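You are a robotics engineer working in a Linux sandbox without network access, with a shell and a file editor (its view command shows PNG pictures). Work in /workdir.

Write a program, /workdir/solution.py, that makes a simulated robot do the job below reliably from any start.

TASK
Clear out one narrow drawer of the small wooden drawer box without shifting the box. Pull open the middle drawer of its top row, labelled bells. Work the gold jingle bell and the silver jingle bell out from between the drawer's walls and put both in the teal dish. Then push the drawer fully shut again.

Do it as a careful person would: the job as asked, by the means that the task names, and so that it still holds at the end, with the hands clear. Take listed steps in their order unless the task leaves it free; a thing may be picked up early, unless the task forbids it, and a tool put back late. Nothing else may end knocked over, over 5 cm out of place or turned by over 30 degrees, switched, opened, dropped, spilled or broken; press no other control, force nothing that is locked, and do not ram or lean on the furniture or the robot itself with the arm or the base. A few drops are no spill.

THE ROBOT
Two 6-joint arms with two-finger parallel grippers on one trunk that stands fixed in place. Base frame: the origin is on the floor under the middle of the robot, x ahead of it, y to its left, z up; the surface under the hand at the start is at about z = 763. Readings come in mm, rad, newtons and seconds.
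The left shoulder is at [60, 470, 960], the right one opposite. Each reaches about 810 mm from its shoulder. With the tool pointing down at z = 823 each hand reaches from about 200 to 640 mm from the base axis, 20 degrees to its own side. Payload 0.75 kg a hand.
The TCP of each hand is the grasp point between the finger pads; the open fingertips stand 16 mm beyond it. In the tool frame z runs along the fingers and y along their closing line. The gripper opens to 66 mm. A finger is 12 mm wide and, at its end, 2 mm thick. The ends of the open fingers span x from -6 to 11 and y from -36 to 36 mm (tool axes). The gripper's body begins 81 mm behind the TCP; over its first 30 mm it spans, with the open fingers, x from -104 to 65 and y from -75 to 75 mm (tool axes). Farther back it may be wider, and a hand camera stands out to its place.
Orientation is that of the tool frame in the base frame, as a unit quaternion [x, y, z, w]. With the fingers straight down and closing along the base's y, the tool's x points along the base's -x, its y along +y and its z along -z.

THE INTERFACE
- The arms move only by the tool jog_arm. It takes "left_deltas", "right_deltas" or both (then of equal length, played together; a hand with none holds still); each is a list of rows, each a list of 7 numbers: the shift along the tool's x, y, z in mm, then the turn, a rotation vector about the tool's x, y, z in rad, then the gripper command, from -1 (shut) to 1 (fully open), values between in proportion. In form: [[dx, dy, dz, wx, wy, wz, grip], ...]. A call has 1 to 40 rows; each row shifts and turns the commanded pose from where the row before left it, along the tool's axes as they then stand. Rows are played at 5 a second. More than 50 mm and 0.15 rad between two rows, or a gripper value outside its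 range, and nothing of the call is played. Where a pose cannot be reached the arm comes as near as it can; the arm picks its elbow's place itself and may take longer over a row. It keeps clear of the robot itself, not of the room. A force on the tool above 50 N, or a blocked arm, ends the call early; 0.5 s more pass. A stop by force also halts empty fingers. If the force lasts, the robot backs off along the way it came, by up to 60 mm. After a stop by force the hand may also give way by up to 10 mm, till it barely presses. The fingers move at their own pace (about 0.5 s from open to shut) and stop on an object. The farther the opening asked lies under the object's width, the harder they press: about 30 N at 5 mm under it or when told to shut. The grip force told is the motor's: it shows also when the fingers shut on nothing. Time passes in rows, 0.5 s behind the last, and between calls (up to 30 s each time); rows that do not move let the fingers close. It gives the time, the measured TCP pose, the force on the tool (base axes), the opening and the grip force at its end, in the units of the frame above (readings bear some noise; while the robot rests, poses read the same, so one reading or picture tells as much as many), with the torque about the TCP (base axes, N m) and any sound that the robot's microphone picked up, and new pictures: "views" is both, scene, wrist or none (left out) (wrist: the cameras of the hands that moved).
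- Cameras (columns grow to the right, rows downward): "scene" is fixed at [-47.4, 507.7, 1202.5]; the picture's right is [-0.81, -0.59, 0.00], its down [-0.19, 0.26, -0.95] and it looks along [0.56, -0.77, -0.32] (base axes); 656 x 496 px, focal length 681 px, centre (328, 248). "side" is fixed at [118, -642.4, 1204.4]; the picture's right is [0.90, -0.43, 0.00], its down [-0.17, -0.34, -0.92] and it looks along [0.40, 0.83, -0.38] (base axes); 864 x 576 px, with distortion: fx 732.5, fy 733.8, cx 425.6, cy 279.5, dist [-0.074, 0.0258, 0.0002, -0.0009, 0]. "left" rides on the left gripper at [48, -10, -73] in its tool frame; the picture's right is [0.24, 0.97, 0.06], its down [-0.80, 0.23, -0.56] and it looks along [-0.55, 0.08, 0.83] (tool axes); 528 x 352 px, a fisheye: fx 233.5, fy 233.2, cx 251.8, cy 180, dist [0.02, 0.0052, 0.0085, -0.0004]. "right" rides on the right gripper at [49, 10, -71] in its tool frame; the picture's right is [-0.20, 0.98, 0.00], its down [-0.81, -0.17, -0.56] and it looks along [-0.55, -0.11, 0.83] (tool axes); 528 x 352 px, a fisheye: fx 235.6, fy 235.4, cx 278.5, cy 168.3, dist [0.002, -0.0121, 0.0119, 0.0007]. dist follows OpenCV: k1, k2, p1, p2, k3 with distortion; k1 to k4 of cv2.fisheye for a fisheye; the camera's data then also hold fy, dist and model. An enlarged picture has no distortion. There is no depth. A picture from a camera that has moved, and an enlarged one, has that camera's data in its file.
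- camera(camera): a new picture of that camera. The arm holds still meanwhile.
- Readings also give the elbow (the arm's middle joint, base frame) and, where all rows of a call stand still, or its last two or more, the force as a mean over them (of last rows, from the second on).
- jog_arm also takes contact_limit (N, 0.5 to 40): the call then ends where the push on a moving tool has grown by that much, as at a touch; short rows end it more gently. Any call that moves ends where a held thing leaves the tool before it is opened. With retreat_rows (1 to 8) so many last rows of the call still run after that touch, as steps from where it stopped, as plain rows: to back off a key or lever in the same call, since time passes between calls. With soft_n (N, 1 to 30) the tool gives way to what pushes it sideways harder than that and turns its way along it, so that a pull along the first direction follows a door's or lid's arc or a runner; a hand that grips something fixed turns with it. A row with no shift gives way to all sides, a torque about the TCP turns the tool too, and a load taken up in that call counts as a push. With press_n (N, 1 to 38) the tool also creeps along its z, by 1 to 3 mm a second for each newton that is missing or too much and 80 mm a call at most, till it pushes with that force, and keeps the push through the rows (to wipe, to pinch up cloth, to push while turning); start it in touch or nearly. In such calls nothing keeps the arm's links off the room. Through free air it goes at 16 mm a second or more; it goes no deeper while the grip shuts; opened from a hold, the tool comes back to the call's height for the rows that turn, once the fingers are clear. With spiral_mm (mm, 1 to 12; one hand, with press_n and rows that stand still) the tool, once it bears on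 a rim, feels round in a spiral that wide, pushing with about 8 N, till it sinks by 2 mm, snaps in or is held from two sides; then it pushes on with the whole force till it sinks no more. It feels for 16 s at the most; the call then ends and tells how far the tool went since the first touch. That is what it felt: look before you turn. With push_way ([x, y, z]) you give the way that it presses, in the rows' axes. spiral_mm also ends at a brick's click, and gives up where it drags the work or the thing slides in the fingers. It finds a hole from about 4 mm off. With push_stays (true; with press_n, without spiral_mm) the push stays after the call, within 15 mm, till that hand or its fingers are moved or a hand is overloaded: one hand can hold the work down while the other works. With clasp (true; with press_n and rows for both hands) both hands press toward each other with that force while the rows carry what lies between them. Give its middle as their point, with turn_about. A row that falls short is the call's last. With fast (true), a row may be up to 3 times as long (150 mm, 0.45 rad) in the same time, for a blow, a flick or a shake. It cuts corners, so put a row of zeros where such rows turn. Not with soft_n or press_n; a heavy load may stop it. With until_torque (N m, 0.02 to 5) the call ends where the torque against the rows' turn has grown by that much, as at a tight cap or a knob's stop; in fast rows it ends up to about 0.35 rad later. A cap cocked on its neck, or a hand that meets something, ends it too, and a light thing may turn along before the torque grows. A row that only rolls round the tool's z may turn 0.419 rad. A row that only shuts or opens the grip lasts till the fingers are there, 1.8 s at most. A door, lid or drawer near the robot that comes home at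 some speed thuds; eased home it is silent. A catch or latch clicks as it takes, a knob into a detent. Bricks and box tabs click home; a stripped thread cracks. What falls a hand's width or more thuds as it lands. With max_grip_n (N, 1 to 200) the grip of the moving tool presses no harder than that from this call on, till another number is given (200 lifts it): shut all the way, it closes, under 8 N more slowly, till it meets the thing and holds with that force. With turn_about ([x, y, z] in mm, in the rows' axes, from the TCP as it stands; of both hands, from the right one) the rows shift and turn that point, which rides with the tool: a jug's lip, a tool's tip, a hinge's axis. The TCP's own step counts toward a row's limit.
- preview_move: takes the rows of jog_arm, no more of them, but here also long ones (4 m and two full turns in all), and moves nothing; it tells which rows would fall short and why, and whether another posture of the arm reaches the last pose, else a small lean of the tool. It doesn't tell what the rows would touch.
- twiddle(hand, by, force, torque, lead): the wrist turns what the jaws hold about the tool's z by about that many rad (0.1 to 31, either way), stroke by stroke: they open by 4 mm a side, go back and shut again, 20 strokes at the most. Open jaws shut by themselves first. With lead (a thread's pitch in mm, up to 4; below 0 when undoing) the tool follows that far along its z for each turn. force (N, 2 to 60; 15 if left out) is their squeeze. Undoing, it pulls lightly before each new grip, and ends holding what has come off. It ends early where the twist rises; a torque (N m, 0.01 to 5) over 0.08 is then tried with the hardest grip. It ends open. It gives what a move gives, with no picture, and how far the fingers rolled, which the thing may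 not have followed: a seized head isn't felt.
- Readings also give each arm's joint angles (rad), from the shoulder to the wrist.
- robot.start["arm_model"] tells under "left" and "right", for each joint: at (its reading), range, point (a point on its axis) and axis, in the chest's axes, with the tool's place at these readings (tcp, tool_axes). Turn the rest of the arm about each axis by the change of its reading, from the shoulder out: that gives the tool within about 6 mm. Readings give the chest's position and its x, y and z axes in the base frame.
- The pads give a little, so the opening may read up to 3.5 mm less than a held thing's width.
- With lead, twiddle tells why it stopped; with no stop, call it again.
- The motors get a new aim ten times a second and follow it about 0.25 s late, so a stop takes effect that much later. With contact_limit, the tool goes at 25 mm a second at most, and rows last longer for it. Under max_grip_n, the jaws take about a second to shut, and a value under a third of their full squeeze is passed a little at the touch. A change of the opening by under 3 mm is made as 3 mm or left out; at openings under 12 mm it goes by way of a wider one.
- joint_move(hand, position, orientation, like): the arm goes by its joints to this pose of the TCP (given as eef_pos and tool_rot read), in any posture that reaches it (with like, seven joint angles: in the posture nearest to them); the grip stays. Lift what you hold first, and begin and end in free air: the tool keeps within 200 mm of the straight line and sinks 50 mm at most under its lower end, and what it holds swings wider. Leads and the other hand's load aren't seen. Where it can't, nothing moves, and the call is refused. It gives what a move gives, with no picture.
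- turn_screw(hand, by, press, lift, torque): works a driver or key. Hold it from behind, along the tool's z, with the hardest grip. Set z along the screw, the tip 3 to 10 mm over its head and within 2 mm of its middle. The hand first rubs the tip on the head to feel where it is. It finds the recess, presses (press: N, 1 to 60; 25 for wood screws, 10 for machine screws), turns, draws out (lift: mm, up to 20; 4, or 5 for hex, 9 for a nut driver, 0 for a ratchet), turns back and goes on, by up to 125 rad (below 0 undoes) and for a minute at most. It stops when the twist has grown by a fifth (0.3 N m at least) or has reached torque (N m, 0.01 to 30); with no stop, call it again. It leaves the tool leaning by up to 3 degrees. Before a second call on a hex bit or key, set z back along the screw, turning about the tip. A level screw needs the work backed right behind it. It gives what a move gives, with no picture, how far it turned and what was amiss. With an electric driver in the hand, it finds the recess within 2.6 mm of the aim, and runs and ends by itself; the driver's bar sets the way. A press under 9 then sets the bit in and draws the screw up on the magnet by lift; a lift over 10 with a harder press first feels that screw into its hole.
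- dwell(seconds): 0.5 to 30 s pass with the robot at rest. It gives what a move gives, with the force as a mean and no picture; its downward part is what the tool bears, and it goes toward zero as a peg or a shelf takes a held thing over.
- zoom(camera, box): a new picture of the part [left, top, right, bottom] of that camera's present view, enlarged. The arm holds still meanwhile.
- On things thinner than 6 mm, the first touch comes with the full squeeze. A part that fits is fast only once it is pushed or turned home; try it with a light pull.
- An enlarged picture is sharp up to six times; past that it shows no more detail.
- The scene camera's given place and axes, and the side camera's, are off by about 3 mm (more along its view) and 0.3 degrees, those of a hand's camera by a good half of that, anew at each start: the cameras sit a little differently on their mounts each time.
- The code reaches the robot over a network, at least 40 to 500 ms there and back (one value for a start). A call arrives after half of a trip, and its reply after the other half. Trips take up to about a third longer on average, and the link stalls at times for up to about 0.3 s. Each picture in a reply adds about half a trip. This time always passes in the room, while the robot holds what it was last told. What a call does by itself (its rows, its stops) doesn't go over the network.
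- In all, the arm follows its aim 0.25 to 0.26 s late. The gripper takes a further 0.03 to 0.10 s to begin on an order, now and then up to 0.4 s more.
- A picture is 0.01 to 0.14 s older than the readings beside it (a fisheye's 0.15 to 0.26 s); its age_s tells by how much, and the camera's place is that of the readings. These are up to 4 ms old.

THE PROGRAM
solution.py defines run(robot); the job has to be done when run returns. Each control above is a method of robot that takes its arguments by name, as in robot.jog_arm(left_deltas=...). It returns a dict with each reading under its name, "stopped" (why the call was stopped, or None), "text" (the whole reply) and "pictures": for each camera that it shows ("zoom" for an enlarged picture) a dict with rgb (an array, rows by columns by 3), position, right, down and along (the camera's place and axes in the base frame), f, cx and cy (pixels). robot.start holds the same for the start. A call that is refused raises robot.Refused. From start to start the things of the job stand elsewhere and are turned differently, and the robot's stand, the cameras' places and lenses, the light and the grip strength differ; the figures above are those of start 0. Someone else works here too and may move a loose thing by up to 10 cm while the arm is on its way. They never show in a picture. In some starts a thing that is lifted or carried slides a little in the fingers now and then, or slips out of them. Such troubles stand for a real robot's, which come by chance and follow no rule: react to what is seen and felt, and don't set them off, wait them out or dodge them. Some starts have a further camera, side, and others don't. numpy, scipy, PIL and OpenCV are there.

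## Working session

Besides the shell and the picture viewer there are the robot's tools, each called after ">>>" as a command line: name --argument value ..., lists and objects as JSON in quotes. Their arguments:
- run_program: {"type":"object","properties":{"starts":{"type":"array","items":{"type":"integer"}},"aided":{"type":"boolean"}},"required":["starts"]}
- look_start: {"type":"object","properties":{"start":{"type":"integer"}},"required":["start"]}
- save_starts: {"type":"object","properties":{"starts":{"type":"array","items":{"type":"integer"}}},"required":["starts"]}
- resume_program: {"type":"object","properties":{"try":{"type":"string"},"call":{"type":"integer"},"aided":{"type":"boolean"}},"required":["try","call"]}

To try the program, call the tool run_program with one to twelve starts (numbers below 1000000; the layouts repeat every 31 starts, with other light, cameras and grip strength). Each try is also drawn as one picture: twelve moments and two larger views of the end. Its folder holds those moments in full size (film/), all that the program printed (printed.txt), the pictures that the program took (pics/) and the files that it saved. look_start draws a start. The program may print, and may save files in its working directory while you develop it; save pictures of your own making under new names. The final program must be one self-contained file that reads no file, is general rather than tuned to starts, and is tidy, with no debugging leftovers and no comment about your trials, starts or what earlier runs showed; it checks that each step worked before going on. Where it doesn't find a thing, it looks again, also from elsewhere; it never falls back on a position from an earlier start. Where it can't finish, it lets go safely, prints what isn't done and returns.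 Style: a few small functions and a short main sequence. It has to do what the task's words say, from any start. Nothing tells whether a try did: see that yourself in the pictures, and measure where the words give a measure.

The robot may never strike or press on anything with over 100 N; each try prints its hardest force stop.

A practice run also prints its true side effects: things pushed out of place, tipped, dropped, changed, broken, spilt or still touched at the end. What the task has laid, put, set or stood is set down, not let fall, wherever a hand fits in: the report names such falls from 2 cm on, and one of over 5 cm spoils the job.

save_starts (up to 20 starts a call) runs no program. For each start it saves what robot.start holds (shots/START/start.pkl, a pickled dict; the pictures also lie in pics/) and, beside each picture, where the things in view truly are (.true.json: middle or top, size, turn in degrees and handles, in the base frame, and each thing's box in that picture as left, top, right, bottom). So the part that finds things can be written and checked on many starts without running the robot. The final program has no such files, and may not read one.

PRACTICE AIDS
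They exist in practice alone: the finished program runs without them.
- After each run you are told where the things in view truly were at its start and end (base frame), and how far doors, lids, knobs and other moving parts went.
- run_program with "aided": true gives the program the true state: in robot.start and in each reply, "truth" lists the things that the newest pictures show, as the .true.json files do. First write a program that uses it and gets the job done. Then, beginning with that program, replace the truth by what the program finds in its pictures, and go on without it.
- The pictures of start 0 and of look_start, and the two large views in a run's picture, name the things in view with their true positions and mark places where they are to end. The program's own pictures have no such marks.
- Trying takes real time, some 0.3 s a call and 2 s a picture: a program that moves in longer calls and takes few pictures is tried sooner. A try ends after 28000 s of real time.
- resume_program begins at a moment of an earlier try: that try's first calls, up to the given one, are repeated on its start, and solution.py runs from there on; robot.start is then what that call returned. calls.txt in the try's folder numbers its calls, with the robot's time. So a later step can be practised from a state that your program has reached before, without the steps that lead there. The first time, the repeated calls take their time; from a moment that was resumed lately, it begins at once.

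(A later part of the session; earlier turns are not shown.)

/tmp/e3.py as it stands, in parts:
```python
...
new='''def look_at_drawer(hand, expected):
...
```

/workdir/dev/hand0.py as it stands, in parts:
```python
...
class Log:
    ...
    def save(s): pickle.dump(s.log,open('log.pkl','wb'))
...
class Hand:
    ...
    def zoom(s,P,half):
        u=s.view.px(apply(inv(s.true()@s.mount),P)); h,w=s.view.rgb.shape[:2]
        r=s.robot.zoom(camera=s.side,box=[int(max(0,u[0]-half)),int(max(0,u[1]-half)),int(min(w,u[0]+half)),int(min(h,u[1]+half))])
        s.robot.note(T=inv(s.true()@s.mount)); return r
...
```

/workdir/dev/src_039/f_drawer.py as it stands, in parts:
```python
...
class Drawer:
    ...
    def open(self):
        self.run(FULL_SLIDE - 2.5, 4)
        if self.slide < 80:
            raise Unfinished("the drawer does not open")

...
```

View /workdir/v/z7046.png

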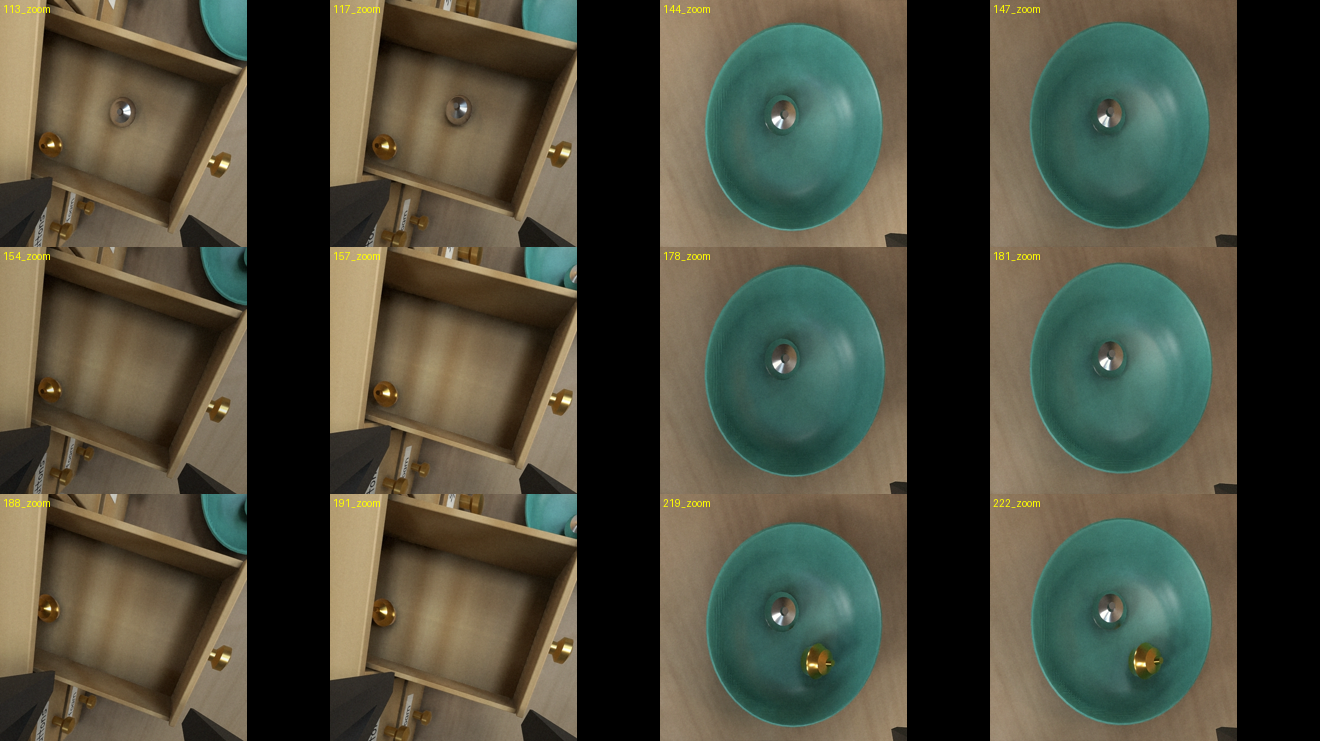

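```bash
cd /workdir; ls src dev | head -80; cat build.sh
```

```text
dev:
base.py
corner.py
drop.py
drw.py
full.py
grips.py
hand0.py
kin0.py
look.py
lose.py
m1.py
m2.py
m3.py
m4.py
resume.py
src_013
src_017
src_019
src_024
src_028
src_030
src_034
src_039
vis0.py
wrap.py

src:
a_geom.py
b_box.py
c_things.py
d_arm.py
e_plan.py
f_drawer.py
g_bells.py
h_main.py
#!/bin/bash
cd /workdir; cat src/*.py dev/wrap.py dev/$1.py > solution.py
```

```bash
cd /workdir && cat > first_looks.py <<'E'
import sys,glob,os
from PIL import Image, ImageDraw
runs=[r for p in sys.argv[2:] for r in sorted(glob.glob(f"runs/{p}_*"))]
ims=[]
for r in runs:
    z=sorted(glob.glob(r+"/pics/*zoom.png"))
    if z: ims.append((os.path.basename(r),z[0]))
C=8;W=H=190
m=Image.new("RGB",(W*C,H*((len(ims)+C-1)//C)))
for i,(n,p) in enumerate(ims):
    im=Image.open(p).convert("RGB"); im.thumbnail((W,H))
    ImageDraw.Draw(im).text((3,3),n.replace("start",""),fill=(255,255,0))
    m.paste(im,(i%C*W,i//C*H))
m.save(sys.argv[1]); print(len(ims))
E
ls runs | cut -d_ -f1 | uniq -c | tail -16; python first_looks.py v/first.png 030 031 032 033 034 035 039 040
```

```text
      5 024
      3 025
      3 026
      8 027
      8 028
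     12 029
     12 030
     12 031
      3 032
      1 034
      1 035
      1 036
      4 037
      4 038
     12 039
     12 040
53
```

View /workdir/v/first.png

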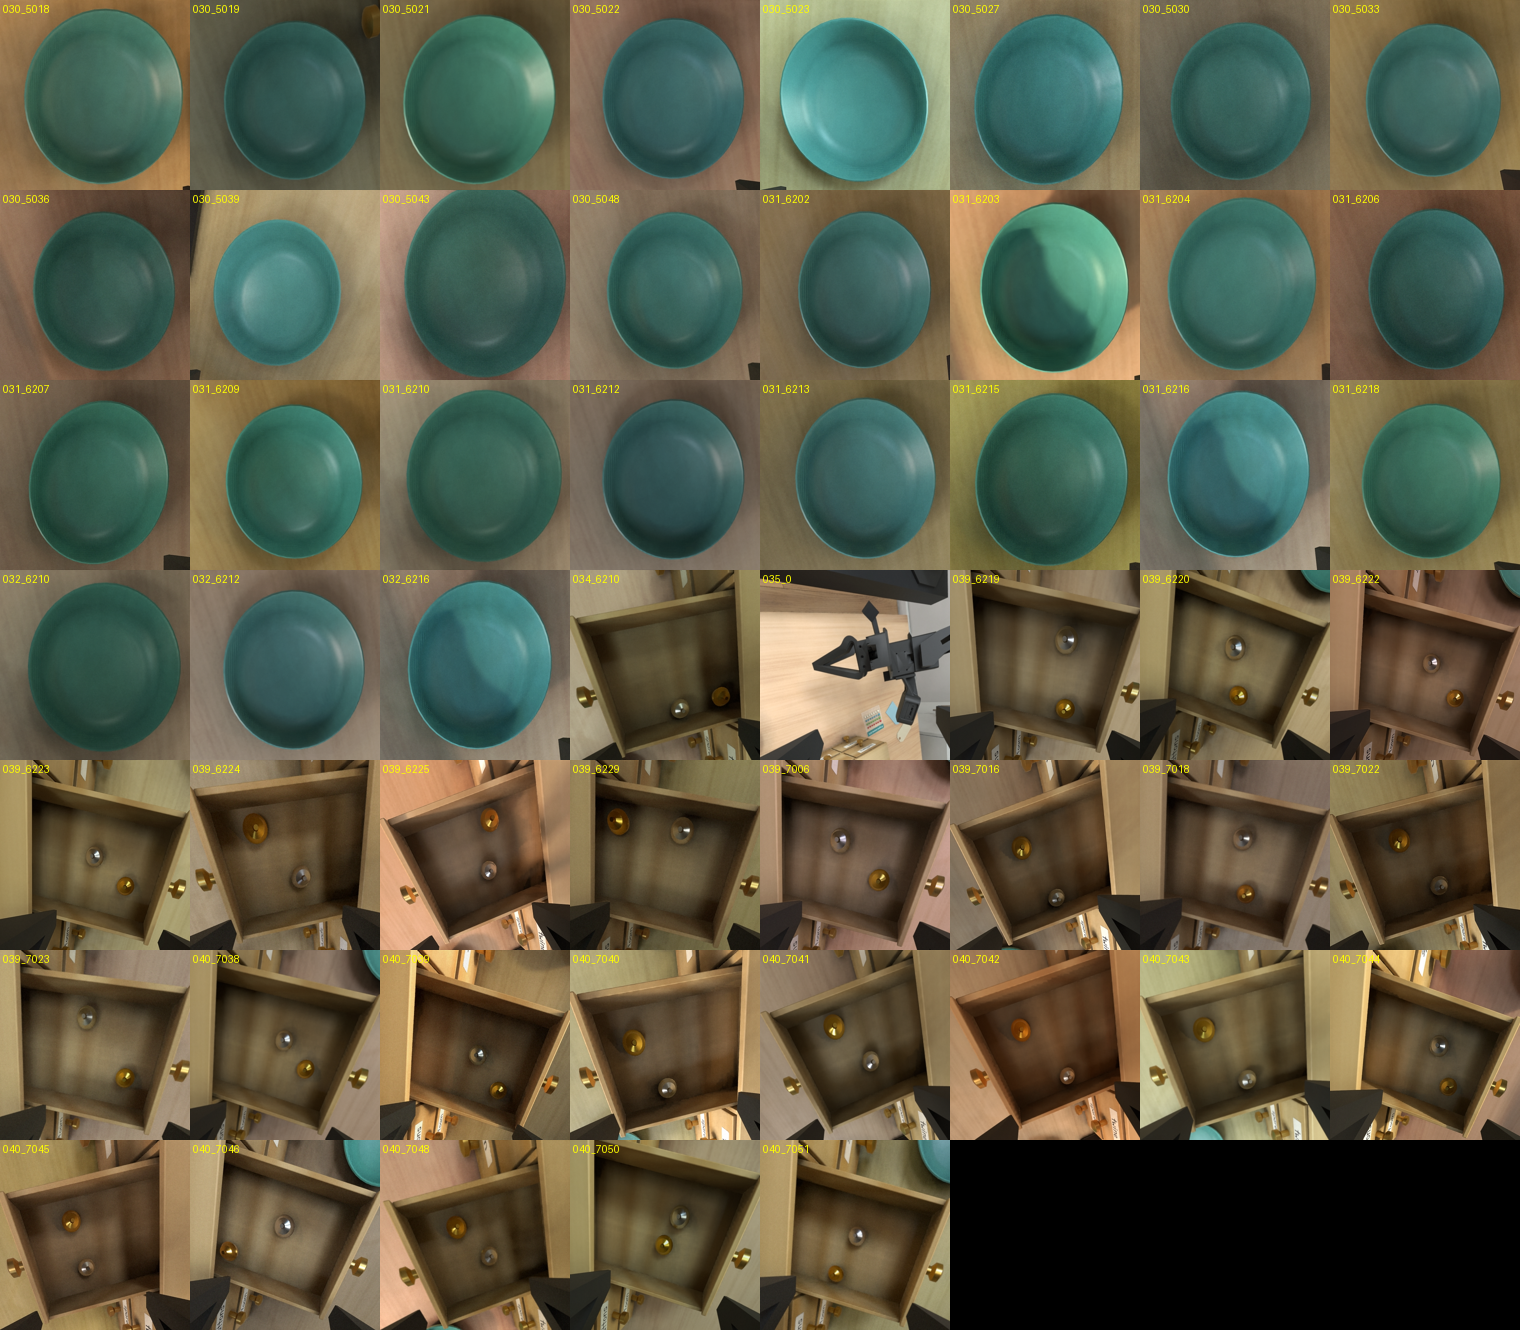

